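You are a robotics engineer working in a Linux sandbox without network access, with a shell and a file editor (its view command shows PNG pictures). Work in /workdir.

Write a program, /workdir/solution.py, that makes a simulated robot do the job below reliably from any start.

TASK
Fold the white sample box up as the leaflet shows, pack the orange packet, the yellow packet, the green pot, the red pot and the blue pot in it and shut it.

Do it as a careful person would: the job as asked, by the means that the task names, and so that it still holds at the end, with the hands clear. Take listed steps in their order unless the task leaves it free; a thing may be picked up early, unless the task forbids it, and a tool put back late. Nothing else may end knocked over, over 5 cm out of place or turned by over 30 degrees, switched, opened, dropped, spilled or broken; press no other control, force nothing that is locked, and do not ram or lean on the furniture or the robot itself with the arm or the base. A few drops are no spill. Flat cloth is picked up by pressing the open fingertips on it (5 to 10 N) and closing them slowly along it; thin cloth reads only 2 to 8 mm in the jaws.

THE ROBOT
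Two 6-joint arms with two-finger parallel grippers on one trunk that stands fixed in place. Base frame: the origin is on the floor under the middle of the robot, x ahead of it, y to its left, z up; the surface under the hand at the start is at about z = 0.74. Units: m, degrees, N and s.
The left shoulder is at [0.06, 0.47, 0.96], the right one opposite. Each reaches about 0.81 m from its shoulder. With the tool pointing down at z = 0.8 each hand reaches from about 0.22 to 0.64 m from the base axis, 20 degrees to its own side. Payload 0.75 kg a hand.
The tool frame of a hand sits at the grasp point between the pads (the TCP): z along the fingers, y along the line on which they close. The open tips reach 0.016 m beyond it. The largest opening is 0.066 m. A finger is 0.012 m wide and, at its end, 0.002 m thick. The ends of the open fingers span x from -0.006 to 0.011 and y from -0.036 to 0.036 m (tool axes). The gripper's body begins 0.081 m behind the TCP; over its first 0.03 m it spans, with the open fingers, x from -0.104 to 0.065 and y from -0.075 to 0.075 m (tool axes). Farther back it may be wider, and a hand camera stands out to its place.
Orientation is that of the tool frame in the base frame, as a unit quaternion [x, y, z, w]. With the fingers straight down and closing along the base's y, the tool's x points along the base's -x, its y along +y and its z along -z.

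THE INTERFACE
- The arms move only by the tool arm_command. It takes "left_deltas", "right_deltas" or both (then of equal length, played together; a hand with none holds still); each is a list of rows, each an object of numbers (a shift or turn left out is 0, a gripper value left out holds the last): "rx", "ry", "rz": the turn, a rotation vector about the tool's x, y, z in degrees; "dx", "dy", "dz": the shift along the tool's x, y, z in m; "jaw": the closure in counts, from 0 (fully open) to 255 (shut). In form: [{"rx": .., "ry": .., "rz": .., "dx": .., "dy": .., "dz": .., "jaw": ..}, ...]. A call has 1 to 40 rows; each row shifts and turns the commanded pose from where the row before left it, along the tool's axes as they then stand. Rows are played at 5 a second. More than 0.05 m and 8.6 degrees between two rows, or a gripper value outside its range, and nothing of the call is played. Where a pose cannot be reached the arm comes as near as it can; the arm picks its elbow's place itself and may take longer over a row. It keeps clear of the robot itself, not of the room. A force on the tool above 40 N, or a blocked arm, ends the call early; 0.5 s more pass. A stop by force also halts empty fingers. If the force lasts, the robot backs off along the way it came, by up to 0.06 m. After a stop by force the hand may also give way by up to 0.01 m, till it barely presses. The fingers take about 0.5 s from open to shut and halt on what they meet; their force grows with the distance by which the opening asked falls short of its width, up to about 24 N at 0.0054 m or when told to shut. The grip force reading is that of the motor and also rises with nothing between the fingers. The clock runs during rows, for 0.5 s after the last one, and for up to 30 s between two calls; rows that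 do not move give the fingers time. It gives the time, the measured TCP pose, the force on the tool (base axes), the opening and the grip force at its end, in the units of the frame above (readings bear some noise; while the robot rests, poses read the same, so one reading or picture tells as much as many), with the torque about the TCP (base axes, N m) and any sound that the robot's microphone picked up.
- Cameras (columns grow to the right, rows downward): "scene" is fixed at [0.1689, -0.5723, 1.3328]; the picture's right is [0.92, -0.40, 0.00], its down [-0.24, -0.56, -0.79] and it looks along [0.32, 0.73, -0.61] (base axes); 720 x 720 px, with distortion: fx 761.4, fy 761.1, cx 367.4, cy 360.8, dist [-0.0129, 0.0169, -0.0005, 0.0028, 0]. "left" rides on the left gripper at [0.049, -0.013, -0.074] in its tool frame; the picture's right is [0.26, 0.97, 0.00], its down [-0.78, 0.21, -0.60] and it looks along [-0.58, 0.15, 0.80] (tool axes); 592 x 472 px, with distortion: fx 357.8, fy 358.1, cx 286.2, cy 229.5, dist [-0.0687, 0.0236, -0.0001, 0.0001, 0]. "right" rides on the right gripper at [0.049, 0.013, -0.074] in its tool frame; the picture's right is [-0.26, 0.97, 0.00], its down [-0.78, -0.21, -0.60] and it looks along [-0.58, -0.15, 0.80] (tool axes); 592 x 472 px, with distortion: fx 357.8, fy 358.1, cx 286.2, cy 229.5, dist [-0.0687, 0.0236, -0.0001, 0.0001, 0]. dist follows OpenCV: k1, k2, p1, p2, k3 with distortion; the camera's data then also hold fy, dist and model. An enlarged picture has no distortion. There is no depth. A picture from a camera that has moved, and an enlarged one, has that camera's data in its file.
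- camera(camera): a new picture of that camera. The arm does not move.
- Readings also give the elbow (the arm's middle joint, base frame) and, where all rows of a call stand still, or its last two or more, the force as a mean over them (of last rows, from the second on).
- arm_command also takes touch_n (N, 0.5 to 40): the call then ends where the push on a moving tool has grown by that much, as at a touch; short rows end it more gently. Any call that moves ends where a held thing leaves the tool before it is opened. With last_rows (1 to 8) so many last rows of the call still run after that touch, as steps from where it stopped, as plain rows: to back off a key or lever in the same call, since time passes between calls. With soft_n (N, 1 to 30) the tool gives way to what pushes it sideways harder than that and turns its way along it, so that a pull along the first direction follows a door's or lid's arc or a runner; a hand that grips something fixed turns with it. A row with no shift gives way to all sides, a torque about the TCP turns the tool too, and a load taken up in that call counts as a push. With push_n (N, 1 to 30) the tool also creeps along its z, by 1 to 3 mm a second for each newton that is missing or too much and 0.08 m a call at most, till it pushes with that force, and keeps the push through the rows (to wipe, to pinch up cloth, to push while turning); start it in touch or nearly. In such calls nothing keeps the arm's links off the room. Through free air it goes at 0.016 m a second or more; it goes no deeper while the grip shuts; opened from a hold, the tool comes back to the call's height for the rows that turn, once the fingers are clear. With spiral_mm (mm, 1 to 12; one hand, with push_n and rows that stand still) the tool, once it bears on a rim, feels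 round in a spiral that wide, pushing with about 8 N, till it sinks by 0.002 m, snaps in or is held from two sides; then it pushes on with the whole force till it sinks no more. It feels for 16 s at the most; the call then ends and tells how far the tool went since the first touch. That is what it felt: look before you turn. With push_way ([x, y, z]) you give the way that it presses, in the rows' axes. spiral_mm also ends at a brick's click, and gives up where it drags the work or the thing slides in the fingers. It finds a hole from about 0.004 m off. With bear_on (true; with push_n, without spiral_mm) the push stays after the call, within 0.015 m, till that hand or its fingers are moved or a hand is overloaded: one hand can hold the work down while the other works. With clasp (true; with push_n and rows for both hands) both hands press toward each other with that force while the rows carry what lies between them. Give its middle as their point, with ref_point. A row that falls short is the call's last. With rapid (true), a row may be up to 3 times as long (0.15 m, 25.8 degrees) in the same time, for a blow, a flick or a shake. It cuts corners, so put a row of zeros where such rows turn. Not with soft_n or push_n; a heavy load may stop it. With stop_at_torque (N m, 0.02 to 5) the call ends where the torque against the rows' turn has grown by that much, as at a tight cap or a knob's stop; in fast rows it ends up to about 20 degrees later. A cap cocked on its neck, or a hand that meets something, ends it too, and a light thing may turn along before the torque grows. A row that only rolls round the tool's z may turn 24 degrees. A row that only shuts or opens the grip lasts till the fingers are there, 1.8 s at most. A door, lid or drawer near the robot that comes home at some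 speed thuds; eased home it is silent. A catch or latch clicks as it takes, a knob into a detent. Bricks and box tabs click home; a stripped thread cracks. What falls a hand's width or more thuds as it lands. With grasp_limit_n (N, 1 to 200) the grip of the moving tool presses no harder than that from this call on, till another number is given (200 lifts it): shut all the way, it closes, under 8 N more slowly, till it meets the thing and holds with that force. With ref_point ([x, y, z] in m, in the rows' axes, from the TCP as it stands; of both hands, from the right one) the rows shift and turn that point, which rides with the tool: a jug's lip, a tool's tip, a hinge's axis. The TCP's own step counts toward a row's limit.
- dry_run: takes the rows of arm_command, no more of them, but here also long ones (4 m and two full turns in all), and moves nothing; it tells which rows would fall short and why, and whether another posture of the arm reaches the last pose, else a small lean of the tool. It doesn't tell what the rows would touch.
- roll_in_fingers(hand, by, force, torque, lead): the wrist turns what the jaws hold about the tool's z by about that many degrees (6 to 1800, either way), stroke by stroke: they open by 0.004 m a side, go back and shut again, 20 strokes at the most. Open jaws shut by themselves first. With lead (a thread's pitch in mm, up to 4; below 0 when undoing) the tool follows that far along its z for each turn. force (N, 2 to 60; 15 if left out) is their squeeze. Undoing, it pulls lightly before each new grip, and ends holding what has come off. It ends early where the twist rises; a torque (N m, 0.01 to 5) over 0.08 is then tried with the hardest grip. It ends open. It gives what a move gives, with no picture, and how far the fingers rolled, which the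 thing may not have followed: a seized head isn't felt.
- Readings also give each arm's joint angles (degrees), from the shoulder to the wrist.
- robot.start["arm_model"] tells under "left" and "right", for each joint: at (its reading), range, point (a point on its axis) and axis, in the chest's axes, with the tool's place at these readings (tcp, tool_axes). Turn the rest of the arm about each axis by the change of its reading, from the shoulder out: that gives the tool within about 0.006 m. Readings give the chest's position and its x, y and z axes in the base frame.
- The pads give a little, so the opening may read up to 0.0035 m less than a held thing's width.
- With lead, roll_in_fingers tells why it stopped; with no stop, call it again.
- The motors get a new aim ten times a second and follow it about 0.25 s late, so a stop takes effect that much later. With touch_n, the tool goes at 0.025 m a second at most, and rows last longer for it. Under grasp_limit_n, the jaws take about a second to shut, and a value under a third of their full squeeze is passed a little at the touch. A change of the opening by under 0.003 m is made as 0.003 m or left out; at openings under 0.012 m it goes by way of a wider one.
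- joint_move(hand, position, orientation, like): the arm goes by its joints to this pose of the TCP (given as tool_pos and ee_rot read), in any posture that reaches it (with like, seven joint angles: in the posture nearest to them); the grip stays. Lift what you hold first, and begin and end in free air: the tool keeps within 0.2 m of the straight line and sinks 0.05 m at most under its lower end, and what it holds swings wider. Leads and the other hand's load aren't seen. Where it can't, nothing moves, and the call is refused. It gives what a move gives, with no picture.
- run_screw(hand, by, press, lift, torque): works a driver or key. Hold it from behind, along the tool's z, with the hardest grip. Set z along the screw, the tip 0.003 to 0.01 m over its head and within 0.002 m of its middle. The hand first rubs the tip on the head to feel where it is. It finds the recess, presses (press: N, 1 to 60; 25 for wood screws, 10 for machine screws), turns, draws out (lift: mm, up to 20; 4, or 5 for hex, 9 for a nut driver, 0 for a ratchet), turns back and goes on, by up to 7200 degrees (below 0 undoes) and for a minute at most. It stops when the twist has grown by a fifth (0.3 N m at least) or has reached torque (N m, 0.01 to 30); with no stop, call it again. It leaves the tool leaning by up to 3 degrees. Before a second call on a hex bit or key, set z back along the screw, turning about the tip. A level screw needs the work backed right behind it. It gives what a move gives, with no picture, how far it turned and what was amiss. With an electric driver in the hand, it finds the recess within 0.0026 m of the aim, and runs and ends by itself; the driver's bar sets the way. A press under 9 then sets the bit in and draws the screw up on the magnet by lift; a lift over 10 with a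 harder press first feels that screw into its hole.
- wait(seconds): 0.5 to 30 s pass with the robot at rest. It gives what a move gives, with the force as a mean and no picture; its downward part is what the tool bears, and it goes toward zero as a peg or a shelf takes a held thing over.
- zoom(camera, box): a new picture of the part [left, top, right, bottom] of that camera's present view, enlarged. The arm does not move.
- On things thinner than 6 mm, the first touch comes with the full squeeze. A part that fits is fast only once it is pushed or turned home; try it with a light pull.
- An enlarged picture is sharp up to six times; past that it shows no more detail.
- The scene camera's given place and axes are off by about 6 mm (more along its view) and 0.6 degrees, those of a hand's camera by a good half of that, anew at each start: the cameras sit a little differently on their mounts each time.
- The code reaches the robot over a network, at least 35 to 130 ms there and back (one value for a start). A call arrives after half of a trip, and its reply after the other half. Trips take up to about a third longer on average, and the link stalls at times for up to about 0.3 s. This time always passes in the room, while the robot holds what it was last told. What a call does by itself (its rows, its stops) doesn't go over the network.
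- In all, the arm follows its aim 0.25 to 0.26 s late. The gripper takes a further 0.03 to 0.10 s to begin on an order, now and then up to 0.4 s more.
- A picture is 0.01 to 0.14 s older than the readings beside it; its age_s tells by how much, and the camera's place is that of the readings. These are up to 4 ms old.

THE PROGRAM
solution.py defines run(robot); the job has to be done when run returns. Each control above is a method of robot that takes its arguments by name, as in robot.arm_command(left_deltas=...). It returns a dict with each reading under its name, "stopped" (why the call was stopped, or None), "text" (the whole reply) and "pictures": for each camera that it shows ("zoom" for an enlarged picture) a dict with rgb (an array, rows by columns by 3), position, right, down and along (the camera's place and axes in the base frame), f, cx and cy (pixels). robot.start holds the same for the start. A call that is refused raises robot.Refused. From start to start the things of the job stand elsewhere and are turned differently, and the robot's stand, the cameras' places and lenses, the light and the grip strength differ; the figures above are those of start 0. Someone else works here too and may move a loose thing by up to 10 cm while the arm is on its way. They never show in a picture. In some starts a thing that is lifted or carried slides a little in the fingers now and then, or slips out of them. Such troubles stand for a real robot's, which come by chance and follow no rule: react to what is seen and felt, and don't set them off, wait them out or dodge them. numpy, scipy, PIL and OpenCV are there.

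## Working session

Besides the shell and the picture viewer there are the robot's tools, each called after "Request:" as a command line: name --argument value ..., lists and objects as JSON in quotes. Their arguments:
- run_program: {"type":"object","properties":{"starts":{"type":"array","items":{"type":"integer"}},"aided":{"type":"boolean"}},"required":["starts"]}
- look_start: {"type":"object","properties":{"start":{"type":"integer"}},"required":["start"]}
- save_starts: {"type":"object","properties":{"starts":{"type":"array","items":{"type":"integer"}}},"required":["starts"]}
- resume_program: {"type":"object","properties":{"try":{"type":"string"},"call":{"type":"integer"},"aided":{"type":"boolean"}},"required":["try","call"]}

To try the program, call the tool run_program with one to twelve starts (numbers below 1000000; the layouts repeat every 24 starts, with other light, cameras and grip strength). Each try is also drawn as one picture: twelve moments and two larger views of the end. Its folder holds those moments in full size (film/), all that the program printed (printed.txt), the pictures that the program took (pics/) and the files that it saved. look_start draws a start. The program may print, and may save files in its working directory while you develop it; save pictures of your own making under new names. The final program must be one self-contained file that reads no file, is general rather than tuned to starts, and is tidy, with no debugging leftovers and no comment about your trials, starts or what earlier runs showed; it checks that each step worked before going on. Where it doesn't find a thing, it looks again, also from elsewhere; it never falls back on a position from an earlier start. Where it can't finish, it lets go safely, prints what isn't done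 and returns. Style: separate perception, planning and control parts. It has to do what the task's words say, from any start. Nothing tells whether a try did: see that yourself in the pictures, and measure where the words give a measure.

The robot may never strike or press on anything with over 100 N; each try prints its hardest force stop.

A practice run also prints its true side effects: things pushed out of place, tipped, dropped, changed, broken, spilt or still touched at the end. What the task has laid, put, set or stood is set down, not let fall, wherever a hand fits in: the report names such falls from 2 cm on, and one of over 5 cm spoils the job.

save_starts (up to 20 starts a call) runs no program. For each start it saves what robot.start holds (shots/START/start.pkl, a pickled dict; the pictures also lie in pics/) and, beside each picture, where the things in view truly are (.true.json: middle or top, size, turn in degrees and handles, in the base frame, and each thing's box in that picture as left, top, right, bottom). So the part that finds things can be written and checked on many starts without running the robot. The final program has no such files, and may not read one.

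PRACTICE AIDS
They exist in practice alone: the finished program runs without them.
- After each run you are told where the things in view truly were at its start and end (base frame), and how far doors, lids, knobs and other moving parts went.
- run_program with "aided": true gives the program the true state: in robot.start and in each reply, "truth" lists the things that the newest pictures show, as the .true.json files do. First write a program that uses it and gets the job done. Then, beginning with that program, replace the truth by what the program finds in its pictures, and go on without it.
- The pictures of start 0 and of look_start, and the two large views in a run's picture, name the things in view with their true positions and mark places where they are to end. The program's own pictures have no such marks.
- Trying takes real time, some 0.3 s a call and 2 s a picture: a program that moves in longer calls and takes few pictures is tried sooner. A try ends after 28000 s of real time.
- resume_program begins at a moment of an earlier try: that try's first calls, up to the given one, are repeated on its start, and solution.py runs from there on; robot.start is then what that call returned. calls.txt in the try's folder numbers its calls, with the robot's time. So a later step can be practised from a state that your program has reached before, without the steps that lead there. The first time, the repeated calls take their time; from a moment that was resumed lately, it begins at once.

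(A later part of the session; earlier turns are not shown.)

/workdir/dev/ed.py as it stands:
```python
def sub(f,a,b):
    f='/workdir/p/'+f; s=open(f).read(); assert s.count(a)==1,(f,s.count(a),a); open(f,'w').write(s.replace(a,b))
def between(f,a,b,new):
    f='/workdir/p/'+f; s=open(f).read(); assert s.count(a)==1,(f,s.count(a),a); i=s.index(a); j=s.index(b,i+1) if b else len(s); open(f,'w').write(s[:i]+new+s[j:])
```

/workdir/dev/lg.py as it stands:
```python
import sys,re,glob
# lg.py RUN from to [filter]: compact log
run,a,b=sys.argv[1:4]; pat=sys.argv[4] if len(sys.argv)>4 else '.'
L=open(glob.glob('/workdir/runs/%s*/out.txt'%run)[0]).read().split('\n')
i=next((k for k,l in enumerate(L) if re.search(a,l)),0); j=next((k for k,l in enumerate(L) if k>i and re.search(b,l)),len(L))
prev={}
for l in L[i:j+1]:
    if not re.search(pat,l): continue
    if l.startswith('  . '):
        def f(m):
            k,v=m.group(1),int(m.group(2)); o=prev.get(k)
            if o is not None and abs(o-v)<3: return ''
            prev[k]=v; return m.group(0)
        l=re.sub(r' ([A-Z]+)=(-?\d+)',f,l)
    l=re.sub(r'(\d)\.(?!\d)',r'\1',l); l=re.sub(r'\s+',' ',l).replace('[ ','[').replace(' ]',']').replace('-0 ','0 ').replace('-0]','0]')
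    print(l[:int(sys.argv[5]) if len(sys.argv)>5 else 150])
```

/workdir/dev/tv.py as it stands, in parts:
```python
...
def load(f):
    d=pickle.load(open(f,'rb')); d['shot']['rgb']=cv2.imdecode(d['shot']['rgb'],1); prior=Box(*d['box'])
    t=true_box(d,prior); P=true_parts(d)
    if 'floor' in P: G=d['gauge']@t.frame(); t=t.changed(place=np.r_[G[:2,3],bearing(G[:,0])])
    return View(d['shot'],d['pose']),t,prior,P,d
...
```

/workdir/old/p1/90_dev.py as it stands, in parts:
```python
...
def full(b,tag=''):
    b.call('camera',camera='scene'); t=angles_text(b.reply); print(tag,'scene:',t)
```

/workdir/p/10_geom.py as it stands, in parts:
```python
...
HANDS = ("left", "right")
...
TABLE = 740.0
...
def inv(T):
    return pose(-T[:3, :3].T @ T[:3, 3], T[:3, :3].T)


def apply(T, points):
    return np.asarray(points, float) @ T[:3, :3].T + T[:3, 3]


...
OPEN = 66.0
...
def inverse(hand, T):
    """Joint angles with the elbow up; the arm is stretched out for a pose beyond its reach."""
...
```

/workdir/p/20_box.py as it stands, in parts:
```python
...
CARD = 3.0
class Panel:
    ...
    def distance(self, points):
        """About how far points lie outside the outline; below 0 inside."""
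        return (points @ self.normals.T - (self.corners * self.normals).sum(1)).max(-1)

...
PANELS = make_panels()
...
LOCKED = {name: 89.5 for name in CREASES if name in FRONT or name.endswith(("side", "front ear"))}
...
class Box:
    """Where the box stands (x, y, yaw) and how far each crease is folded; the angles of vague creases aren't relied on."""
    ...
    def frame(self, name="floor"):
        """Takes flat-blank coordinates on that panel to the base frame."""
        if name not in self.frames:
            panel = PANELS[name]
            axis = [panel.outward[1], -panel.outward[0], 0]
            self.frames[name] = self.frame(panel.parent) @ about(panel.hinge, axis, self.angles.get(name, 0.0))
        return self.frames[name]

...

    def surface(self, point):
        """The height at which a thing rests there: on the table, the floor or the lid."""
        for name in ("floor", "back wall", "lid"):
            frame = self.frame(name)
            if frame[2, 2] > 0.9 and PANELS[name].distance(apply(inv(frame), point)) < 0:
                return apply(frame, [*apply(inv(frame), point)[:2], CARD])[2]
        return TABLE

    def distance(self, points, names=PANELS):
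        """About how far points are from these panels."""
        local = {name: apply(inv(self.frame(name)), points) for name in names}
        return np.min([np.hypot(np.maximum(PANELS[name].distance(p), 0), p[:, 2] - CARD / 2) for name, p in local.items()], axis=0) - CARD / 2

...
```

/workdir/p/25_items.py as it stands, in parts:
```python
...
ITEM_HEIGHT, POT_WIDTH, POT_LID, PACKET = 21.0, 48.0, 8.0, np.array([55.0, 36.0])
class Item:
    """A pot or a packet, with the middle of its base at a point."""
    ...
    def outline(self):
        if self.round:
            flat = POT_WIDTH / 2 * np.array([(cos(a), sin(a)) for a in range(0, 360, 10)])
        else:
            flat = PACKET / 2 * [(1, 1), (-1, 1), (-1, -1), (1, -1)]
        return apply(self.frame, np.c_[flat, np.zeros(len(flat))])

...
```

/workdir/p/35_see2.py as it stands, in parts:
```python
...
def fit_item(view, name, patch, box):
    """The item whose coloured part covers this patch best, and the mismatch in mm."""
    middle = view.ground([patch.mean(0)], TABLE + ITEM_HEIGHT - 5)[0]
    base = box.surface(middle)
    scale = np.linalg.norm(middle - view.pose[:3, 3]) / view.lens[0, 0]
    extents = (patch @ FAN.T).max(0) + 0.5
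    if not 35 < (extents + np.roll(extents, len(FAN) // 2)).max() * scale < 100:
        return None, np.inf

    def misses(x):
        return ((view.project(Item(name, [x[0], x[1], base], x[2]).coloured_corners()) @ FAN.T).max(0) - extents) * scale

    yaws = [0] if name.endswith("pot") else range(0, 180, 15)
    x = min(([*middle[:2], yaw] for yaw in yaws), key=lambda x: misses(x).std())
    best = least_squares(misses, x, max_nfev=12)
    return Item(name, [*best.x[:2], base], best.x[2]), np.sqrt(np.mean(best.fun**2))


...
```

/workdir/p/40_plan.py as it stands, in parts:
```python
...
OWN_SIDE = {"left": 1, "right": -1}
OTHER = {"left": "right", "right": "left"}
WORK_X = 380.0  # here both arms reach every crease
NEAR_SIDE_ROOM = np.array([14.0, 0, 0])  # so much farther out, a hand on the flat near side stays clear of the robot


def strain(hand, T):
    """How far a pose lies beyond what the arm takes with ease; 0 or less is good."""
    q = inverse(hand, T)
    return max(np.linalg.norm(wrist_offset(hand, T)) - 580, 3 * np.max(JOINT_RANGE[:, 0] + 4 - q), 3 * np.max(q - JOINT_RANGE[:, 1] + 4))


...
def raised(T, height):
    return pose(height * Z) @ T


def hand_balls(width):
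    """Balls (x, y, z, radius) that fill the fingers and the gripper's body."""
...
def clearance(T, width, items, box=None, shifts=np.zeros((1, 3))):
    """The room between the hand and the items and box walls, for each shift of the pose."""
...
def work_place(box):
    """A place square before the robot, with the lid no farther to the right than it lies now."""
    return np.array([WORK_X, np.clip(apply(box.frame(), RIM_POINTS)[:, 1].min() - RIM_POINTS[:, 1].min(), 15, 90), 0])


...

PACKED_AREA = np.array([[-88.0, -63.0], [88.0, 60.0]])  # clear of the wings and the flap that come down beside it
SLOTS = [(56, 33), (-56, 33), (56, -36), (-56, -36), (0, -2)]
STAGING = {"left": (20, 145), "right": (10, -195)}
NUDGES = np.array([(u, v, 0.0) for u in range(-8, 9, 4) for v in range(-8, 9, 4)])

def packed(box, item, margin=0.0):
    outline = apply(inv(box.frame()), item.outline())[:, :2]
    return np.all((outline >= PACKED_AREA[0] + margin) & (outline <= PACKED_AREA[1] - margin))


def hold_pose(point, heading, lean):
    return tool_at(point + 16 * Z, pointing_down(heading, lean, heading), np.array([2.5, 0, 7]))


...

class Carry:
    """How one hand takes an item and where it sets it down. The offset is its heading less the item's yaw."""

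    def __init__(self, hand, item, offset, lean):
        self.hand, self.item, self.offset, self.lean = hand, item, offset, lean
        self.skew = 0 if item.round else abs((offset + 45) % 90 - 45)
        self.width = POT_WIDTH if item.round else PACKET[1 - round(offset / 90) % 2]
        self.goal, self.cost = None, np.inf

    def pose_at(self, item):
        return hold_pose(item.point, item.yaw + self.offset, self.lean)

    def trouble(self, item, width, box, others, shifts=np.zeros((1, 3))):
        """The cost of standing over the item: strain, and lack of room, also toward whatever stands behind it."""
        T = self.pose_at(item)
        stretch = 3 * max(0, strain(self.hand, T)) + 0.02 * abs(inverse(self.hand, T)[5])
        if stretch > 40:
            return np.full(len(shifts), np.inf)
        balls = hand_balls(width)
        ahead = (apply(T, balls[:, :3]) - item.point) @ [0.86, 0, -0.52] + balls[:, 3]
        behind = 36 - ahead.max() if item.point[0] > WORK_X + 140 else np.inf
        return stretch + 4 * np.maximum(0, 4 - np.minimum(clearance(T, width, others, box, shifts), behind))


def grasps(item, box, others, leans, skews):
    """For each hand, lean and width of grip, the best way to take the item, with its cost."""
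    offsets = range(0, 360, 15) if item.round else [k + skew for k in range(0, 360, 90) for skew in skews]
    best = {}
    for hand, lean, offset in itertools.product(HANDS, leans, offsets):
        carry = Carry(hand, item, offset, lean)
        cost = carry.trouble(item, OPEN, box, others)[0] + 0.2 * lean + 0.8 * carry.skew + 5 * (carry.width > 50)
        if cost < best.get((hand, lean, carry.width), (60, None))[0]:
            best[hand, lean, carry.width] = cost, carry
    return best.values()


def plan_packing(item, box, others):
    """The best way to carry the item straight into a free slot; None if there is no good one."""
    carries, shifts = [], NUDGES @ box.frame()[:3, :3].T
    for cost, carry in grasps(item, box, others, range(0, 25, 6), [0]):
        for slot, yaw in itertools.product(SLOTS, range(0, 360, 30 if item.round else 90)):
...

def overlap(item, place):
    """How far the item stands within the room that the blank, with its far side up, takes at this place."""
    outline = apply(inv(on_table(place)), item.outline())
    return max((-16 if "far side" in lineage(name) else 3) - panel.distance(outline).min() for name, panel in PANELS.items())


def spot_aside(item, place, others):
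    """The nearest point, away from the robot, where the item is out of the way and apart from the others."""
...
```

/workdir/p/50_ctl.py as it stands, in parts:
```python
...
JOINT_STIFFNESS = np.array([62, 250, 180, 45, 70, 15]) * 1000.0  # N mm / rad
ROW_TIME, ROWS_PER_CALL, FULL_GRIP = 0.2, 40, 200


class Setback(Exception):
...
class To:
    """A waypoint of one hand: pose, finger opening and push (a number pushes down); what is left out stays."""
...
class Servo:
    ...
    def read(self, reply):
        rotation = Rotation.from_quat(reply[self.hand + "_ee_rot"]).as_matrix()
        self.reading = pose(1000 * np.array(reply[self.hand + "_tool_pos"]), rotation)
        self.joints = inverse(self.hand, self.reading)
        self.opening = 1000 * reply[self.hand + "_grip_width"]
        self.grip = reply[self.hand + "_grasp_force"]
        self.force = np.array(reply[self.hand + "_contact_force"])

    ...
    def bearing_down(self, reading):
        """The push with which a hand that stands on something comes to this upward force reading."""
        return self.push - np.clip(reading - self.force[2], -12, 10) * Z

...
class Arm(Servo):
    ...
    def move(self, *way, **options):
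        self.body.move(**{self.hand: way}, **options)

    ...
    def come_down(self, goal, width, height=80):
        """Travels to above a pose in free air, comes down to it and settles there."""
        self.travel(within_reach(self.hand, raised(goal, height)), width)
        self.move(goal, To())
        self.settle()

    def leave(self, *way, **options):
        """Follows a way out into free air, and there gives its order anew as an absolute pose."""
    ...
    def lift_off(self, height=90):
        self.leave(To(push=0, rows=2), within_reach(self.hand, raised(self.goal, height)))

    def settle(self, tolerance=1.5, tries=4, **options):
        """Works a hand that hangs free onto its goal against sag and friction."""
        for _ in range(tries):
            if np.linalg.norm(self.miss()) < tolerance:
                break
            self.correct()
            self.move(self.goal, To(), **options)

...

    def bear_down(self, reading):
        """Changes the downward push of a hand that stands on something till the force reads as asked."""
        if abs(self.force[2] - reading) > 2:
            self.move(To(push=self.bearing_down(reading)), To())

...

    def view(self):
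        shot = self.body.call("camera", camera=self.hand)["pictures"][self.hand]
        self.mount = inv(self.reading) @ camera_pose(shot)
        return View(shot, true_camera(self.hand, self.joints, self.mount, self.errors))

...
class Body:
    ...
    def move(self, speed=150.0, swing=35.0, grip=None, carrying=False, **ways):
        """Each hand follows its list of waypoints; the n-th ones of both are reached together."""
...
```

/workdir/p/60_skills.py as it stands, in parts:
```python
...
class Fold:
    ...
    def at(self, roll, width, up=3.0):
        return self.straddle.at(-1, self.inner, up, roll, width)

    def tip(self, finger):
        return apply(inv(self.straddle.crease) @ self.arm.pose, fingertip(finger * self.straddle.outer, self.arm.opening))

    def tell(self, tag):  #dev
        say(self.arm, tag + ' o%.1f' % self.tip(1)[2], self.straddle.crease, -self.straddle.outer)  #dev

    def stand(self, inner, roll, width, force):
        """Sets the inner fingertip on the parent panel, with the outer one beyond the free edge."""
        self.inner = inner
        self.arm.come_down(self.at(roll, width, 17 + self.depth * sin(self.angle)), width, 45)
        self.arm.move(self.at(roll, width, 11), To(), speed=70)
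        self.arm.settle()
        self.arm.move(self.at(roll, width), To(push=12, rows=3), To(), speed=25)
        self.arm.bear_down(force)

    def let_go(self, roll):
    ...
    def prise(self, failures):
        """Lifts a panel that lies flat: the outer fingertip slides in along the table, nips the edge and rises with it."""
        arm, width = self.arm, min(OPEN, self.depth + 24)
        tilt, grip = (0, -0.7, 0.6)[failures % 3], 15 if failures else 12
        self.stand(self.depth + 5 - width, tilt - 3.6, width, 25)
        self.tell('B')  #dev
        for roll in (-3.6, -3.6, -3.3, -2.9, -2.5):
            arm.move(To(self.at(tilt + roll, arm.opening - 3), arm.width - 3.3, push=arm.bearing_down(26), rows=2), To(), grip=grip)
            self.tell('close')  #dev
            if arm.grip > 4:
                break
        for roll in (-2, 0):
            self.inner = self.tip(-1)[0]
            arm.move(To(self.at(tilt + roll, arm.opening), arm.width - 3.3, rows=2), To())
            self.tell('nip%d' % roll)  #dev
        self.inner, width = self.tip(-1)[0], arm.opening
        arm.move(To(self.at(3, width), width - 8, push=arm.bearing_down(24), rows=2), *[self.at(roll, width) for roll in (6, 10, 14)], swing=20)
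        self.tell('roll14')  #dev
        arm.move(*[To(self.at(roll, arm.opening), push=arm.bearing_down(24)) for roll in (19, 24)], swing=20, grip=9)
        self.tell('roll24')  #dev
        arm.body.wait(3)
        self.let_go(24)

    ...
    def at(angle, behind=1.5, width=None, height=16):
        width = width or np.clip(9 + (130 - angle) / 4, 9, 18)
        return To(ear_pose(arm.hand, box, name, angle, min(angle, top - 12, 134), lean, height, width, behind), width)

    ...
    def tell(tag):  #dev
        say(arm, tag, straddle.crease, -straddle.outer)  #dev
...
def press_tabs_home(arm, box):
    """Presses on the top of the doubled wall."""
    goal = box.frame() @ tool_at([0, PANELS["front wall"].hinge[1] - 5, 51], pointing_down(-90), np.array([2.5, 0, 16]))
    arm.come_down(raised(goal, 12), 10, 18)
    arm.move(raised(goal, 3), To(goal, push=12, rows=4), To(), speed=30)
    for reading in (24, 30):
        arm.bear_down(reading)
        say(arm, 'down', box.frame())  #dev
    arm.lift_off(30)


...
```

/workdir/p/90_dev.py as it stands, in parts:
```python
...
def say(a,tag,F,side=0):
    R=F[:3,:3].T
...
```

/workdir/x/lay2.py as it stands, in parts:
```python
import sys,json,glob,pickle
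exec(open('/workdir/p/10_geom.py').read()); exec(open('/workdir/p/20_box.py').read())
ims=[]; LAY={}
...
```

```bash
cd /workdir; python3 dev/lg.py 076_start6 'resume' 'zzz' 'LOOK|DONE|SETB|TEXT|carry|items|Err|take|set |top|line|to1|lift|up |ajar|home|push|pin' 150
```

```text
LOOK 001 r m454 321 0.81 [386 12 3] err [-0.5 0.1 -0.1] 
 TEXT 461 ['stopped in row 6 (right hand): the force on the tool passed its limit at 43 N (the readings are from after the stop); the commanded pose i
SETBACK 461 stopped in row 6 (right hand): the force on the tool passed its limit at 43 N (the readings are from after the stop); the commanded pose i
LOOK 002 r m466 364 0.89 [386 13 3] err [-0.7 0.7 -0.1] *WN=-0(0)
LOOK 003 r m485 367 0.89 [387 14 3] err [-0.1 0.8 -0.3] *WN=-0(0)
LOOK 004 r m503 374 0.92 [388 14 3] err [-0.7 0.5 -0.2] *WN=1(1)
LOOK 005 r m522 381 0.94 [387 15 3] err [-0.5 0.6 -0.2] ?WN=15(17)
LOOK 006 r m522 642 0.91 [386 14 3] err [-1 0.1 -0.1] *WN=16(17)
 . pinch o4.1 r tip [-19.5 0.1 5.2] miss [1 0 -2] F [4 4 23] w56.4 g9 WN=18 ENB=90 SN=89 EFB=89 @382,11,2,3
LOOK 007 r m542 379 0.95 [387 15 3] err [-0.4 0.6 -0.2] *WN=50(50)
 . to152 w12.7 o12.9 r tip [-27.7 0.7 5.5] miss [1 -1 -2] F [3 3 24] w10.2 g0 WN=159 @382,12,2,3
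LOOK 008 r m556 374 0.93 [387 16 3] err [-0.4 0.8 -0.2] *WN=93(94)
LOOK 009 r m558 340 0.93 [387 16 3] err [-0.3 0.7 -0.2] 
LOOK 010 r m577 339 0.91 [387 16 3] err [-0.5 0.6 -0.2] *WF=0(0)
LOOK 011 r m598 292 0.91 [386 15 3] err [-0.4 1.1 -0.2] *WF=16(15)
 . pinch o3.4 r tip [-20.1 0.1 4.6] miss [0 0 -2] F [5 3 28] w57.9 g8 WF=16 WN=94 SF=89 @382,12,2,3
LOOK 012 r m613 333 0.92 [385 14 3] err [-1 1 0] *WF=45(45)
 . to152 w12.7 o14.4 r tip [-28.1 1.5 5.8] miss [0 -1 -3] F [1 1 20] w12.0 g0 WF=154 @381,10,2,3
LOOK 013 r m629 321 0.93 [385 12 3] err [-0.2 0.3 -0.2] *WF=90(91)
LOOK 014 r m631 123 0.99 [385 11 3] err [-0.2 -1.1 0] 
LOOK 015 r m648 123 0.98 [386 12 3] err [0 -0.4 -0.1] *FL=2(1)
LOOK 016 r m671 124 0.99 [385 13 3] err [0.3 -0.7 -0.2] *FL=13(12)
 . pinch o3.4 r tip [-16.9 -1.4 4.5] miss [-1 1 -1] F [2 -2 25] w54.6 g9 FL=13 WF=90 @381,11,1,3
LOOK 017 r m685 122 1.00 [386 13 3] err [0.4 -0.5 -0.2] *FL=40(41)
 . to140 w17.5 o17.1 r tip [-27.7 1.2 5.7] miss [0 -1 -2] F [5 -7 25] w15.9 g0 FL=143 @382,10,2,3
LOOK 018 r m698 123 0.96 [387 13 3] err [0.8 -0.7 -0.3] *FL=83(84)
LOOK 019 r m700 227 0.76 [386 14 3] err [0.1 0.1 -0.2] *EFB=89(88) *ENB=90(89)
== DONE fold_lid_edges call 702 t 0 real 553
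 items 020 g [557 198] err [0 -0.4] | r [604 112] err [0.2 -0.8]
 items 021 o [603 -44] err [-0.4 0.1] 0 | g [557 199] err [0.3 0.8] | r [604 113] err [0.4 0.4] | b [601 35] err [0.1 -0.8]
 items 022 o [604 -44] err [1 -0.8] 1 | y [614 -193] err [0.7 -1.6] -1 | r [606 113] err [2 0.6] | b [602 36] err [1.4 0.1]
LOOK 023 l m711 229 0.95 [386 15 3] err [0 0.7 -0.2] FW=84(89)
 items 024 
carry yellow packet right offset 0 lean 24 cost 1 [613.86 -193.15 740] -> [56 -36 3] 3
 items 025 o [603 -45] err [-0.2 -1.5] -1 | y [612 -192] err [-0.9 -0.3] 0 | b [600 38] err [-0.8 2.6]
 . take 36 r tip [1.2 -1.3 4.7] miss [1 1 2] F [-1 2 2] w35.1 g6 FL=84 @382,11,2,3
 . set r tip [3.1 0.8 11.4] miss [-1 -1 -6] F [-2 -1 2] w35.1 g7 IW=88 WT=91 FW=89 @382,11,2,3
LOOK 026 l m737 227 0.93 [386 15 3] err [-0.1 0.8 -0.2] FW=84(89)
 items 027 y [446 -18] err [0.7 0.6] -1
carry orange packet right offset -24 lean 36 cost 30 [602.77 -45.08 740] -> [10 -195 3] 56
 items 028 o [603 -43] err [0.5 0.8] 1 | b [602 38] err [1.6 2.5]
 . take 36 r tip [5.8 -3.8 9.7] miss [-2 2 -2] F [-3 3 2] w37.5 g6 @382,11,1,3
 . set r tip [5.5 -3.6 9.1] miss [-2 2 -3] F [-1 1 1] w36.3 g6 @382,11,2,3
LOOK 029 l m756 225 0.93 [386 14 3] err [0 0.4 -0.2] FW=84(89)
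 items 030 o [408 -184] err [-0.3 0.3] 0 | y [446 -19] err [0.8 0.3] -0
carry orange packet right offset 0 lean 0 cost -2 [407.79 -183.84 743] -> [-56 -32 3] 93
 items 031 o [408 -183] err [-0.6 0.6] 1 | b [603 39] err [2.6 4]
 . take 36 r tip [-2.5 0.9 4.5] miss [1 -1 3] F [-2 0 3] w35.1 g6 @382,11,2,3
 . set r tip [-2.1 1.2 5.5] miss [1 -1 0] F [-1 0 5] w35.1 g7 EFF=90 @382,11,1,3
LOOK 032 l m775 226 0.92 [386 14 3] err [0.1 0.6 -0.1] FW=84(89)
 items 033 o [331 -22] err [0.5 0] -2 | y [445 -19] err [0.4 0.3] -0
carry blue pot left offset 315 lean 36 cost 25 [602.96 39.31 740] -> [20 145 0] -59
 items 034 r [606 114] err [1.7 1.2] | b [602 35] err [1.2 -0.6]
 . take 48 l tip [4.5 -1.9 7] miss [-2 -1 1] F [-7 5 1] w33.6 g0 @381,11,1,3
SETBACK 787 the fingers missed the blue pot
 items 035 g [557 198] err [0.2 -0.5] | r [604 112] err [0.5 -0.9]
 items 036 g [557 199] err [0.3 0.7] | r [604 113] err [0.4 0.3]
 items 037 y [446 -20] err [1.1 -0.7] 0 | r [606 113] err [2.2 0.2] | b [530 -20] err [1.4 -0.4]
 items 038 
 items 039 g [558 198] err [1.1 -0.2] | r [606 112] err [2.1 -0.8]
 items 040 y [445 -19] err [0.4 -0.4] -1
 items 041 y [446 -18] err [1.4 0.5] 0
 items 042 
 items 043 r [604 112] err [0.2 -0.1]
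 items 044 
 items 045 
 items 046 o [331 -23] err [0 -1.1] -0
LOOK 047 l m821 220 0.91 [386 14 3] err [0.1 0.7 -0.2] FW=84(89)
 items 048 o [331 -22] err [0.2 0.2] -1 | y [445 -19] err [0.3 0.2] 0 | b [531 -20] err [2.1 -0.8]
carry blue pot right offset 75 lean 24 cost 58 [530.95 -20.03 740] -> [10 -195 3] 37
 items 049 g [559 206] err [2.3 7.6] | r [607 117] err [3.2 4.2] | b [530 -17] err [1.5 2]
 TEXT 833 ['heard: thud', 'stopped in row 4 (right hand): the force on the tool passed its limit at 100 N (the readings are from after the stop); the 
SETBACK 833 stopped in row 4 (right hand): the force on the tool passed its limit at 100 N (the readings are from after the stop); the commanded pose 
 File "solution.py", line 1041, in move
 File "solution.py", line 1147, in move
 self.play(rows, carrying, {} if grip is None else {"grasp_limit_n": grip})
 File "solution.py", line 1159, in play
 self.give_up(stop or "a pose was out of reach")
 File "solution.py", line 1135, in give_up
<run_path>.Setback: stopped in row 4 (right hand): the force on the tool passed its limit at 100 N (the readings are from after the stop); the command
 File "solution.py", line 1945, in run
 File "solution.py", line 1856, in run
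 File "solution.py", line 1846, in attempt
 File "solution.py", line 1914, in dev_setback
 if DEV['setbacks']>DEV.get('most',2): raise RuntimeError('enough')
RuntimeError: enough
```

```bash
cd /workdir; python3 dev/lg.py 076_start6 'LOOK 002' 'LOOK 005' '^  \.|LOOK' 100 | sed 's/miss [^F]*//; s/@.*//'; python3 dev/lg.py 076_start6 'LOOK 009' 'LOOK 011' '^  \.|LOOK' 100 | sed 's/miss [^F]*//; s/@.*//'; python3 dev/lg.py 076_start6 'LOOK 014' 'LOOK 016' '^  \.|LOOK' 100 | sed 's/miss [^F]*//; s/@.*//'
```

```text
LOOK 002 r m466 364 0.89 [386 13 3] err [-0.7 0.7 -0.1] *WN=-0(0)
 . B o2.5 r tip [-19.9 -0.2 6.4] F [5 7 26] w66.0 g2 ENB=90 SN=89 EFB=89 
 . close o2.3 r tip [-16.3 -1.1 5.8] F [9 9 31] w62.1 g4 
 . close o2.5 r tip [-12.9 -1.3 5.4] F [13 10 27] w59.1 g5 
 . nip-2 o2.8 r tip [-13.3 -2.6 5.1] F [1 1 1] w55.8 g0 
 . nip0 o4.9 r tip [-12.5 -3 5.3] F [5 4 12] w52.8 g0 
 . roll14 o15.2 r tip [-12.7 -2.4 5.3] F [5 3 20] w43.5 g0 
 . roll24 o22.2 r tip [-12.8 -2.5 5.5] F [8 5 29] w42.0 g0 
LOOK 003 r m485 367 0.89 [387 14 3] err [-0.1 0.8 -0.3] *WN=-0(0)
 . B o2.7 r tip [-20.2 1.8 7.7] F [3 2 31] w66.0 g1 
 . close o2.5 r tip [-15.5 1.1 6.8] F [7 6 21] w61.2 g2 
 . close o2.4 r tip [-13.8 0.8 6.2] F [10 6 23] w59.4 g4 
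 . close o2.3 r tip [-9.8 0.6 5.4] F [12 8 28] w55.2 g4 
 . nip-2 o2.7 r tip [-8.4 0.9 5.2] F [-1 -2 8] w51.0 g0 
 . nip0 o4.5 r tip [-8.3 0.8 5.2] F [5 5 22] w48.6 g2 
 . roll14 o15.2 r tip [-7.9 1 5.4] F [5 5 21] w42.3 g0 
 . roll24 o21.7 r tip [-8.2 1.2 5.4] F [6 3 26] w41.4 g0 
LOOK 004 r m503 374 0.92 [388 14 3] err [-0.7 0.5 -0.2] *WN=1(1)
 . B o2.4 r tip [-19.8 0.5 5.7] F [3 3 22] w65.7 g0 
 . close o2.3 r tip [-17.4 0.4 5.1] F [2 1 34] w63.0 g1 
 . close o2.4 r tip [-15.3 0.2 5.1] F [8 6 23] w59.4 g6 
 . nip-2 o3.6 r tip [-15.1 0.2 5.1] F [4 3 12] w56.7 g9 WN=3 
 . nip0 o6.2 r tip [-13 0.4 5.3] F [5 4 13] w54.3 g10 WN=6 
 . roll14 o17.7 r tip [-13.1 0.8 5.6] F [4 3 28] w53.1 g14 WN=23 
 . roll24 o26.0 r tip [-13.2 0.8 5.5] F [6 6 23] w51.6 g9 WN=37 
LOOK 005 r m522 381 0.94 [387 15 3] err [-0.5 0.6 -0.2] ?WN=15(17)
LOOK 009 r m558 340 0.93 [387 16 3] err [-0.3 0.7 -0.2] 
 . B o2.0 r tip [-17.9 0.4 5.8] F [-1 1 24] w64.5 g0 EFB=89 WN=94 SF=89 ENB=90 
 . close o1.9 r tip [-14.5 0.2 4.8] F [3 2 21] w60.9 g1 
 . close o1.9 r tip [-13.9 0.1 4.6] F [9 5 26] w60.3 g8 
 . nip-2 o2.0 r tip [-13.5 0 4.6] F [1 1 36] w55.2 g2 
 . nip0 o3.7 r tip [-13.5 -0.2 4.4] F [5 3 32] w53.4 g10 WF=2 
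 . roll14 o15.6 r tip [-13.5 0.5 5] F [-1 1 21] w46.8 g0 
 . roll24 o23.7 r tip [-13.5 0.8 5.5] F [-1 2 27] w45.6 g0 
LOOK 010 r m577 339 0.91 [387 16 3] err [-0.5 0.6 -0.2] *WF=0(0)
 . B o1.9 r tip [-18.3 0.1 6.2] F [0 0 24] w64.8 g0 
 . close o1.9 r tip [-15.1 -0.1 5.5] F [4 1 20] w61.2 g1 
 . close o1.7 r tip [-12.5 -0.4 4.6] F [10 4 25] w58.5 g2 
 . close o1.8 r tip [-11.3 -0.7 4.5] F [13 6 27] w56.7 g7 
 . nip-2 o1.7 r tip [-10.7 -0.5 4.4] F [1 1 30] w52.5 g6 
 . nip0 o3.6 r tip [-10.9 -0.6 4.5] F [4 2 31] w51.3 g14 
 . roll14 o17.0 r tip [-10.9 -0.1 5] F [7 4 21] w50.1 g13 WF=22 
 . roll24 o25.3 r tip [-10.9 0.4 5.4] F [6 4 25] w48.9 g9 WF=35 
LOOK 011 r m598 292 0.91 [386 15 3] err [-0.4 1.1 -0.2] *WF=16(15)
LOOK 014 r m631 123 0.99 [385 11 3] err [-0.2 -1.1 0] 
 . B o1.6 r tip [-18.9 -0.6 5.6] F [1 -4 26] w65.4 g0 WF=91 WN=94 EFB=88 
 . close o2.0 r tip [-15.9 -0.7 5.5] F [2 -5 23] w62.4 g0 
 . close o1.7 r tip [-11.5 -0.4 4.8] F [5 -3 27] w57.9 g0 
 . close o1.8 r tip [-9.3 -0.1 4.7] F [6 -4 25] w55.8 g7 
 . nip-2 o2.0 r tip [-9.5 -0.2 4.3] F [-3 0 23] w50.7 g2 
 . nip0 o4.4 r tip [-9.3 -0.3 4.7] F [0 -1 20] w49.2 g6 FL=2 
 . roll14 o14.8 r tip [-9.4 0 5.2] F [1 -1 23] w42.9 g0 
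 . roll24 o21.8 r tip [-9.7 0.1 5.5] F [3 -2 28] w41.7 g0 
LOOK 015 r m648 123 0.98 [386 12 3] err [0 -0.4 -0.1] *FL=2(1)
 . B o1.6 r tip [-19.5 2 6.9] F [2 -2 19] w66.0 g0 
 . close o1.6 r tip [-15.5 2.5 6.1] F [2 1 28] w61.8 g0 
 . close o1.7 r tip [-12.5 2.2 6] F [4 -2 24] w59.1 g1 
 . close o1.7 r tip [-8.2 2.3 5] F [5 -3 29] w54.6 g1 
 . close o1.6 r tip [-6 2.2 4.4] F [9 -7 22] w52.2 g2 
 . close o1.9 r tip [-6.2 2.4 4.5] F [6 -4 27] w48.6 g0 
 . nip-2 o2.0 r tip [-6.1 2.3 4.3] F [-1 1 24] w45.3 g2 
 . nip0 o3.5 r tip [-6 2.3 4.4] F [0 1 19] w45.0 g13 
 . roll14 o15.1 r tip [-6 2.4 5.3] F [1 0 24] w44.1 g14 FL=19 
 . roll24 o22.0 r tip [-6.4 2.6 5.3] F [1 -1 28] w43.5 g8 FL=31 
LOOK 016 r m671 124 0.99 [385 13 3] err [0.3 -0.7 -0.2] *FL=13(12)
```

```bash
cd /workdir/p; cat > /tmp/e.py <<'EOF'
exec(open('/workdir/dev/ed.py').read())
between('60_skills.py','''        tilt, grip = (0, -0.7''','''        self.tell('roll14')''','''        tilt = (0, 0.6, -0.6)[failures % 3]
        self.stand(self.depth + 5 - width, tilt - 2.8, width, 26)
        self.tell('B')  #dev
        for roll in (-2.4, -2.4, -2.4, -2.2, -1.8, -1.3, -0.8):
            arm.move(To(self.at(tilt + roll, arm.opening - 3), arm.width - 3.3, push=arm.bearing_down(27), rows=2), To(), grip=16)
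            self.tell('close')  #dev
            if arm.grip > 11:
                break
        self.inner, width = self.tip(-1)[0], arm.opening
        arm.move(To(self.at(0, width), width - 8, rows=3), To())
        self.tell('nip')  #dev
        arm.move(To(self.at(3, width), push=arm.bearing_down(27), rows=2), *[self.at(roll, width) for roll in (6, 10, 14)], swing=15)
''')
sub('60_skills.py','''        self.arm.move(self.at(roll, width), To(push=12, rows=3), To(), speed=25)
        self.arm.bear_down(force)
''','''        self.arm.touch_down(self.at(roll, width), force)
''')
between('50_ctl.py','''    def bear_down(self''','''    def view(self)''','''    def bear_down(self, reading, tries=1):
        """Changes the downward push of a hand that stands on something till the force reads as asked."""
        for _ in range(tries):
            if abs(self.force[2] - reading) > 3:
                self.move(To(push=self.bearing_down(reading), rows=2), To())

    def touch_down(self, goal, reading):
        """Lowers the hand from just above a surface, and pushes on it."""
        self.move(raised(goal, 1), To(), speed=25)
        self.bear_down(reading, 4)

    def pin(self, goal, width, reading=27):
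        """Holds the box down with the fingertips, till lift_off."""
        self.come_down(raised(goal, 12), width, 105)
        self.touch_down(goal, reading)

''')
sub('50_ctl.py','''        self.move(goal, To())
        self.settle()

    def leave''','''        self.move(goal, To(), speed=GENTLY)
        self.settle()

    def leave''')
sub('50_ctl.py','''ROW_TIME, ROWS_PER_CALL, FULL_GRIP = 0.2, 40, 200
''','''ROW_TIME, ROWS_PER_CALL, FULL_GRIP = 0.2, 40, 200
GENTLY = 55.0  # mm/s; at this speed a stop on force comes in good time
''')
between('60_skills.py','''    arm.move(raised(goal, 3), To(goal, push=12, rows=4)''','''    arm.lift_off(30)''','''    arm.touch_down(goal, 29)
    say(arm, 'down', box.frame())  #dev
''')
EOF
python3 /tmp/e.py; cd ..; python3 - <<'EOF'
import cv2,numpy as np,glob
fs=sorted(glob.glob('/workdir/runs/076_start6/film/*'));print(fs)
ims=[cv2.imread(f) for f in ['/workdir/runs/076_start6/s049_items.jpg',fs[-1]]]
print([i.shape for i in ims])
cv2.imwrite('/workdir/a.jpg',np.hstack([cv2.resize(i,(int(i.shape[1]*560/i.shape[0]),560)) for i in ims]))
EOF
```

```text
['/workdir/runs/076_start6/film/00_885s.png', '/workdir/runs/076_start6/film/01_933s.png', '/workdir/runs/076_start6/film/02_983s.png', '/workdir/runs/076_start6/film/03_1034s.png', '/workdir/runs/076_start6/film/04_1090s.png', '/workdir/runs/076_start6/film/05_1147s.png', '/workdir/runs/076_start6/film/06_1209s.png', '/workdir/runs/076_start6/film/07_1274s.png', '/workdir/runs/076_start6/film/08_1342s.png', '/workdir/runs/076_start6/film/09_1413s.png', '/workdir/runs/076_start6/film/10_1489s.png', '/workdir/runs/076_start6/film/11_1527s.png']
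[(472, 592, 3), (400, 640, 3)]
```

View /workdir/a.jpg

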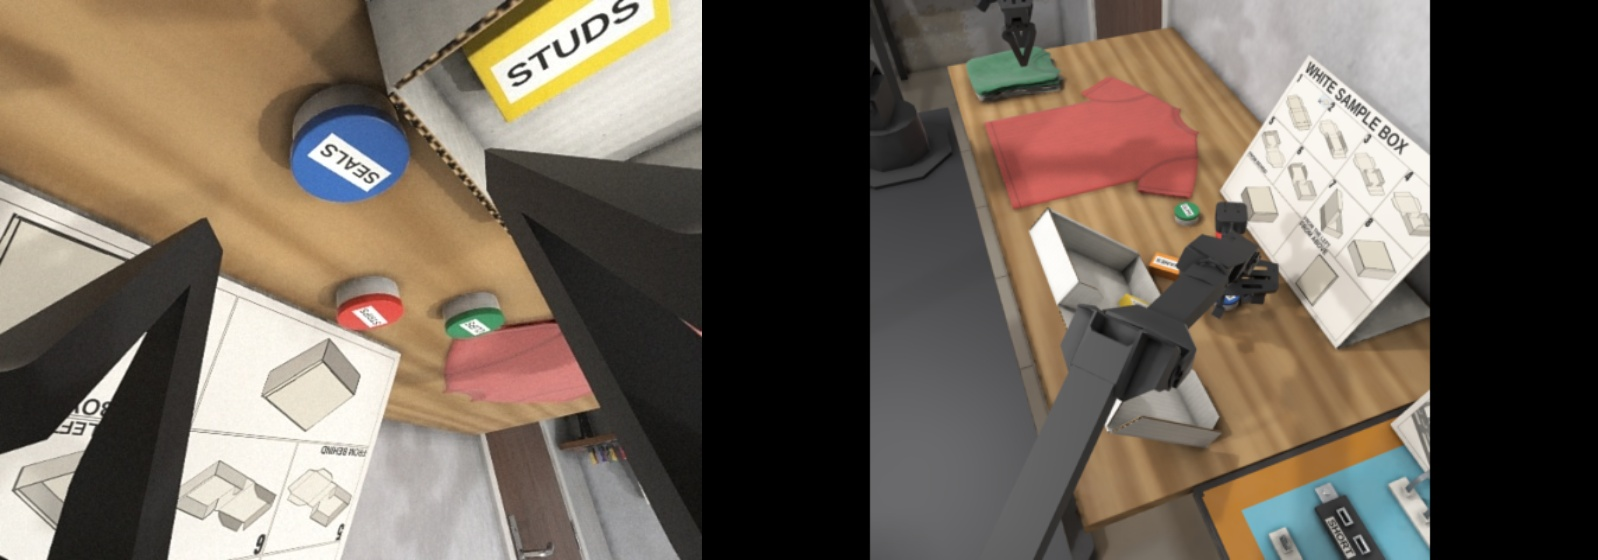

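```bash
cd /workdir; cat dev/pl.py
```

```text
import glob,pickle,time
for f in sorted(glob.glob('/workdir/p/[1-8]*.py')): exec(open(f).read())
L=pickle.load(open('/workdir/dev/layouts.pkl','rb'))
def show(b,name,hands,items):
    s,c=plan_fold(b,name,hands,items); way=[s.at(-1,PANELS[name].depth-62,3,r,OPEN) for r in (-5,20,34,46)]
    return '%s a%d l%d st%d q5=%d'%(s.hand[0],s.along,s.lean,max(strain(s.hand,T) for T in way),min(inverse(s.hand,T)[4] for T in way))
if __name__=='__main__':
  for k,(pl,items) in L.items():
    items=[Item(n,[x,y,TABLE],w) for n,(x,y,w) in items.items()]
    b=Box(pl); p1=pl-np.array([plan_pull(b,items),0,0]); w=work_place(b)
    print(k,int(pl[0]),np.round(p1-pl).astype(int),show(Box(p1),'far side',HANDS,items),end=' || ' if k%2==0 else '\n')
```

```bash
cd /workdir/p; cat > /tmp/e.py <<'EOF'
exec(open('/workdir/dev/ed.py').read())
between('40_plan.py','''PACKED_AREA = ''','''NUDGES''','''PACKING_X = 350.0  # here the hands reach every slot without leaning far
PACKED_AREA = np.array([[-88.0, -63.0], [88.0, 60.0]])  # clear of the wings and the flap that come down beside it
SLOTS = [(56, 29), (-56, 29), (56, -34), (-56, -34), (0, -2)]
STAGING = {"left": [(20, 145), (60, 215)], "right": [(0, -200), (-30, -130)]}
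''')
between('40_plan.py','''class Carry:''','''def overlap''','''class Carry:
    """How one hand takes an item and where it sets it down. The offset is its heading less the item's yaw."""

    def __init__(self, hand, item, offset, lean, spare):
        self.hand, self.item, self.offset, self.lean = hand, item, offset, lean
        self.skew = 0 if item.round else abs((offset + 45) % 90 - 45)
        self.width = POT_WIDTH if item.round else PACKET[1 - round(offset / 90) % 2]
        self.opening = min(self.width + self.skew / 2 + spare, OPEN)
        self.goal, self.cost = None, np.inf

    def pose_at(self, item):
        return hold_pose(item.point, item.yaw + self.offset, self.lean)

    def trouble(self, item, width, box, others, shifts=np.zeros((1, 3))):
        """The cost of standing over the item: strain, and lack of room, also toward whatever stands behind it."""
        T = self.pose_at(item)
        stretch = 3 * max(0, strain(self.hand, T)) + 0.02 * abs(inverse(self.hand, T)[5])
        if stretch > 30 or T[0, 3] < NEAREST_X:
            return np.full(len(shifts), np.inf)
        balls = hand_balls(width)
        ahead = (apply(T, balls[:, :3]) - item.point) @ [0.86, 0, -0.52] + balls[:, 3]
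        room = clearance(T, width, others, box, shifts)
        behind = max(0, ahead.max() - 32) if item.point[0] > WORK_X + 140 else 0
        return np.where(room > 1.5, stretch + 4 * behind + 3 * np.maximum(0, 6 - room), np.inf)


def grasps(item, box, others, leans, skews):
    """For each hand, lean and width of grip, the best way to take the item, with its cost."""
    offsets = range(0, 360, 15) if item.round else [k + skew for k in range(0, 360, 90) for skew in skews]
    best = {}
    for hand, lean, offset, spare in itertools.product(HANDS, leans, offsets, (20, 11)):
        carry = Carry(hand, item, offset, lean, spare)
        cost = carry.trouble(item, carry.opening, box, others)[0] + 0.2 * lean + 0.8 * carry.skew + 5 * (carry.width > 50) + 4 * (spare < 20)
        if cost < best.get((hand, lean, carry.width), (70, None))[0]:
            best[hand, lean, carry.width] = cost, carry
    return best.values()


def cheapest(carries):
    return min((carry for carry in carries if carry and carry.goal), key=lambda carry: carry.cost, default=None)


def plan_packing(item, box, others):
    """The best way to carry the item straight into a free slot; None if there is no good one."""
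    carries, shifts = [], NUDGES @ box.frame()[:3, :3].T
    slots = [slot for slot in SLOTS if all(np.linalg.norm(other.point - apply(box.frame(), [*slot, CARD])) > 35 for other in others)]
    for cost, carry in grasps(item, box, others, range(0, 25, 6), [0]):
        for slot, yaw in itertools.product(slots, range(0, 360, 15 if item.round else 90)):
            goal = Item(item.name, apply(box.frame(), [*slot, CARD]), box.place[2] + yaw - carry.offset)
            costs = carry.trouble(goal, carry.width + 5, box, others, shifts) + 0.4 * np.linalg.norm(NUDGES, axis=1)
            costs += cost - 0.15 * slot[1] * OWN_SIDE[carry.hand] + 10 * (slot == SLOTS[-1])
            for k in np.argsort(costs):
                moved = Item(item.name, goal.point + shifts[k], goal.yaw)
                if costs[k] >= min(carry.cost, 45):
                    break
                if packed(box, moved, 2) and all(other.distance(moved.outline()).min() > 4 for other in others):
                    carry.goal, carry.cost = moved, costs[k]
        carries.append(carry)
    return cheapest(carries)


def plan_shifting(item, box, others, points):
    """The best way to set the item down, turned anyhow, at one of the points given for the hand that takes it."""
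    carries = []
    for cost, carry in grasps(item, box, others, range(0, 49, 6), range(-24, 25, 12)):
        for (rank, point), turned in itertools.product(enumerate(points[carry.hand]), range(-90, 91, 15)):
            goal = Item(item.name, point, item.yaw + turned)
            total = cost + carry.trouble(goal, carry.width + 10, box, others)[0] + 0.03 * abs(turned) + 10 * rank
            if total < carry.cost and all(other.distance(goal.outline()).min() > 6 for other in others):
                carry.goal, carry.cost = goal, total
        carries.append(carry)
    return cheapest(carries)


def plan_next_carry(box, items):
    """Packs the loose item that is easiest to pack; failing that, sets one down near the box, to be taken anew from there."""
    loose = {item: [other for other in items if other is not item] for item in items if not packed(box, item, -2)}
    points = {hand: [box.resting(apply(box.frame(), [*spot, 0])) for spot in spots] for hand, spots in STAGING.items()}
    far_off = [item for item in loose if all(np.linalg.norm(item.point - point) > 20 for point in sum(points.values(), []))]
    return (cheapest(plan_packing(item, box, others) for item, others in loose.items())
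            or cheapest(plan_shifting(item, box, loose[item], points) for item in far_off))


''')
sub('40_plan.py','''WORK_X = 380.0  # here both arms reach every crease
''','''WORK_X = 380.0  # here both arms reach every crease
NEAREST_X = 258.0  # any nearer, a hand would meet the robot's stand
''')
between('20_box.py','''    def surface(self''','''    def distance(self, points, names''','''    def resting(self, point):
        """The point below or above this one where a thing rests: on the table, the floor or the lid."""
        for name in ("floor", "back wall", "lid"):
            local = apply(inv(self.frame(name)), point)
            if self.frame(name)[2, 2] > 0.9 and PANELS[name].distance(local) < 0:
                return apply(self.frame(name), [*local[:2], CARD])
        return np.array([*point[:2], TABLE])

''')
sub('35_see2.py','''    base = box.surface(middle)''','''    base = box.resting(middle)[2]''')
EOF
python3 /tmp/e.py; cat > ../dev/pp.py <<'EOF'
import glob,pickle,time,sys
for f in sorted(glob.glob('/workdir/p/[1-8]*.py')): exec(open(f).read())
L=pickle.load(open('/workdir/dev/layouts.pkl','rb'))
rng=np.random.default_rng(int(sys.argv[2]) if len(sys.argv)>2 else 0)
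for k,(pl,items) in list(L.items())[int(sys.argv[1])::2]:
    t0=time.time()
    items={n:Item(n,[x,y,TABLE],w) for n,(x,y,w) in items.items()}
    w=work_place(Box(pl))+NEAR_SIDE_ROOM
    for _ in range(12):
        it=max(items.values(), key=lambda item: item.point[0] if overlap(item, w) > 0 else 0)
        if overlap(it,w)<=0: break
        items[it.name]=Item(it.name,spot_aside(it,w,[o for o in items.values() if o is not it]),it.yaw)
    box=Box([PACKING_X+rng.normal()*2,w[1],rng.normal()*1.5],LOCKED|{'far back ear':88,'near back ear':88,'far wing':91,'near wing':91,'flap':84})
    out=[]
    for _ in range(14):
        if all(packed(box,i,-2) for i in items.values()): break
        c=plan_next_carry(box,list(items.values()))
        if c is None: out.append('DEAD '+' '.join('%s%s'%(i.name[0],apply(inv(box.frame()),i.point)[:2].round()) for i in items.values())); break
        items[c.item.name]=Item(c.item.name,c.goal.point+np.r_[rng.normal(size=2)*1.5,0],c.goal.yaw+rng.normal()*2+c.skew*rng.choice([-1,1]))
        out.append('%s%s%d:%d%s'%(c.item.name[0],c.hand[0],c.lean,c.cost,'' if packed(box,c.goal) else 's'))
    print(k,'Y%d'%w[1],' '.join(out),'%.0fs'%(time.time()-t0),flush=True)
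EOF
cd ..; (timeout 550 python3 dev/pp.py 0 > /tmp/a0 2>&1 & timeout 550 python3 dev/pp.py 1 > /tmp/a1 2>&1; wait); cat /tmp/a0 /tmp/a1
```

```text
0 Y90 gl0:0 rl6:1 bl18:10 yr18:17 ol48:25s ol0:19 11s
2 Y15 yr0:-1 gl0:0 or12:1 rl18:3 bl30:8s bl0:11 10s
4 Y90 gl6:0 rl18:1 yr18:18 bl36:10s bl0:9 or36:17s DEAD o[   2. -198.] y[-47. -33.] g[-45.  31.] r[56. 30.] b[ 51. -35.] 7s
6 Y15 gl0:0 yr18:1 rl24:5 bl36:10s bl0:8 or36:32s or0:15 6s
8 Y90 gl0:0 or6:0 rl6:1 yr24:4 bl24:24 11s
10 Y90 or0:-1 gl6:0 rl18:1 yr24:31 bl24:37 10s
12 Y90 yr0:-1 gl0:0 rl18:1 or24:19 bl30:9s bl0:12 10s
14 Y15 br0:-1 gl0:0 yr18:1 rl24:5 or24:7s or0:17 10s
16 Y15 yr6:0 gl0:0 rl12:2 or24:3 bl30:8s bl0:11 11s
18 Y58 yr6:0 gl0:0 rl18:1 br24:5 or18:25 9s
20 Y90 gl0:0 rl18:1 bl18:12 ol36:16s ol0:9 yr36:17s yl18:43 11s
22 Y15 rl0:0 gl0:0 yr6:1 bl24:11 or24:38 10s
1 Y15 gl0:0 rl0:0 yr0:10 bl18:10 or24:21s or0:16 12s
3 Y90 gl0:0 rl18:1 yr24:3 bl18:12 ol24:27 9s
5 Y15 yr0:-1 gl6:0 or12:0 rl24:5 br30:8s br0:12 9s
7 Y90 gl0:0 rl0:0 bl24:11 or24:13 yr36:11s yr24:30 10s
9 Y90 gl0:0 rl0:0 bl12:11 yr18:18 ol36:20s DEAD o[ 18. 146.] y[ 46. -33.] g[-45.  29.] r[55. 20.] b[-52. -35.] 12s
11 Y90 gl6:0 rl24:2 bl24:14 yr30:11s yr18:2 ol42:27s ol0:16 6s
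13 Y90 yr0:-2 gl6:0 rl18:1 or24:4 br24:27 8s
15 Y90 or0:0 gl18:1 rl24:6 yr18:20 bl42:12s DEAD o[-52. -32.] y[ 48. -34.] g[54. 25.] r[-48.  24.] b[ 22. 146.] 6s
17 Y51 yr6:0 gl18:1 or24:6 rl24:7 bl36:10s bl0:11 8s
19 Y90 gl0:0 rl18:1 yr18:1 bl30:10s bl0:9 or36:16s ol24:31 8s
21 Y15 yr0:0 or6:0 gl6:0 rl24:5 br12:13 11s
23 Y90 yr0:-1 gl0:0 rl18:1 or24:4 bl30:9s bl0:11 11s
```

```bash
cd /workdir/p; cat > /tmp/e.py <<'EOF'
exec(open('/workdir/dev/ed.py').read())
sub('40_plan.py','''SLOTS = [(56, 29), (-56, 29), (56, -34), (-56, -34), (0, -2)]''','''POT_SLOTS, PACKET_SLOTS = [(58, 22), (0, 22), (-58, 22)], [(34, -35), (-34, -35)]''')
sub('40_plan.py','''NUDGES = np.array([(u, v, 0.0) for u in range(-8, 9, 4) for v in range(-8, 9, 4)])''','''NUDGES = np.array([(u, v, 0.0) for u in range(-4, 5, 2) for v in range(-4, 5, 2)])''')
sub('40_plan.py','''    slots = [slot for slot in SLOTS if all(np.linalg.norm(other.point - apply(box.frame(), [*slot, CARD])) > 35 for other in others)]
''','''    slots = [slot for slot in (POT_SLOTS if item.round else PACKET_SLOTS)
             if all(np.linalg.norm(other.point - apply(box.frame(), [*slot, CARD])) > 35 for other in others)]
''')
sub('40_plan.py','''            costs += cost - 0.15 * slot[1] * OWN_SIDE[carry.hand] + 10 * (slot == SLOTS[-1])
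''','''            costs += cost + 0.003 * (slot[0] + 58) * (24 - carry.lean)
''')
sub('40_plan.py','''other.distance(moved.outline()).min() > 4 for''','''other.distance(moved.outline()).min() > 3 for''')
sub('40_plan.py','''np.where(room > 1.5, stretch + 4 * behind + 3 * np.maximum(0, 6 - room), np.inf)''','''np.where(room > -1, stretch + 4 * behind + 3 * np.maximum(0, 4 - room), np.inf)''')
sub('20_box.py','''        if self.round:''','''        if self.round:''') if 0 else None
sub('25_items.py','''            flat = PACKET / 2 * [(1, 1), (-1, 1), (-1, -1), (1, -1)]''','''            flat = PACKET / 2 * [(x, y) for x in np.linspace(-1, 1, 5) for y in np.linspace(-1, 1, 5) if 1 in (abs(x), abs(y))]''')
EOF
python3 /tmp/e.py; cd ..; (timeout 550 python3 dev/pp.py 0 > /tmp/a0 2>&1 & timeout 550 python3 dev/pp.py 1 > /tmp/a1 2>&1; wait); cat /tmp/a0 /tmp/a1
```

```text
0 Y90 gl0:1 rl6:5 bl24:6 yr18:9 or42:24s ol24:7 7s
2 Y15 gl0:1 yr0:4 rl24:6 or24:7 bl30:8s bl0:4 6s
4 Y90 gl6:2 rl18:6 yr18:10 bl36:10s bl18:7 or36:17s ol24:7 5s
6 Y15 gl0:1 rl24:6 yr18:7 bl36:10s bl0:5 or42:24s or18:8 5s
8 Y90 gl0:1 or6:4 rl6:5 bl24:6 yr24:7 7s
10 Y90 gl6:2 or6:5 rl24:6 bl24:27 yr24:28 5s
12 Y90 gl0:1 yr6:5 rl12:6 or18:11 bl30:9s bl0:9 6s
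14 Y15 gl0:1 br6:5 rl24:6 yr6:8 or36:12s or24:8 6s
16 Y15 gl0:1 yr6:4 rl24:6 or24:7 bl30:8s bl0:4 6s
18 Y58 gl0:1 yr6:4 br24:5 rl18:6 or18:11 5s
20 Y90 gl0:1 rl12:5 bl24:6 ol36:16s ol0:4 yr36:17s yl24:7 7s
22 Y15 rl0:1 gl0:5 bl24:6 yr18:7 or24:18 7s
1 Y15 gl0:1 rl0:4 bl24:6 yr6:8 or24:36 8s
3 Y90 gl0:1 rl12:5 bl24:6 yr24:6 ol24:11 6s
5 Y15 gl6:2 yr0:3 rl24:6 or24:7 br24:40 5s
7 Y90 gl0:1 rl0:4 bl24:6 or18:10 yr36:11s yr24:8 6s
9 Y90 gl0:1 rl0:4 bl24:6 yr18:10 ol36:20s ol12:8 8s
11 Y90 gl6:2 rl24:6 bl24:6 yr36:10s yr6:4 ol42:27s ol18:8 4s
13 Y90 gl6:2 yr6:4 rl24:6 or24:7 br24:17 5s
15 Y90 gl12:3 or6:5 rl24:6 yr24:12 bl42:12s bl12:8 5s
17 Y51 gl12:4 yr6:4 rl24:6 or24:9 bl36:10s bl0:6 5s
19 Y90 gl0:2 yr18:6 rl24:6 bl30:10s bl6:5 or36:16s ol24:7 6s
21 Y15 gl6:2 or6:4 br12:5 rl24:6 yr18:8 6s
23 Y90 gl0:1 yr6:4 rl12:6 or24:7 bl30:9s bl18:8 7s
```

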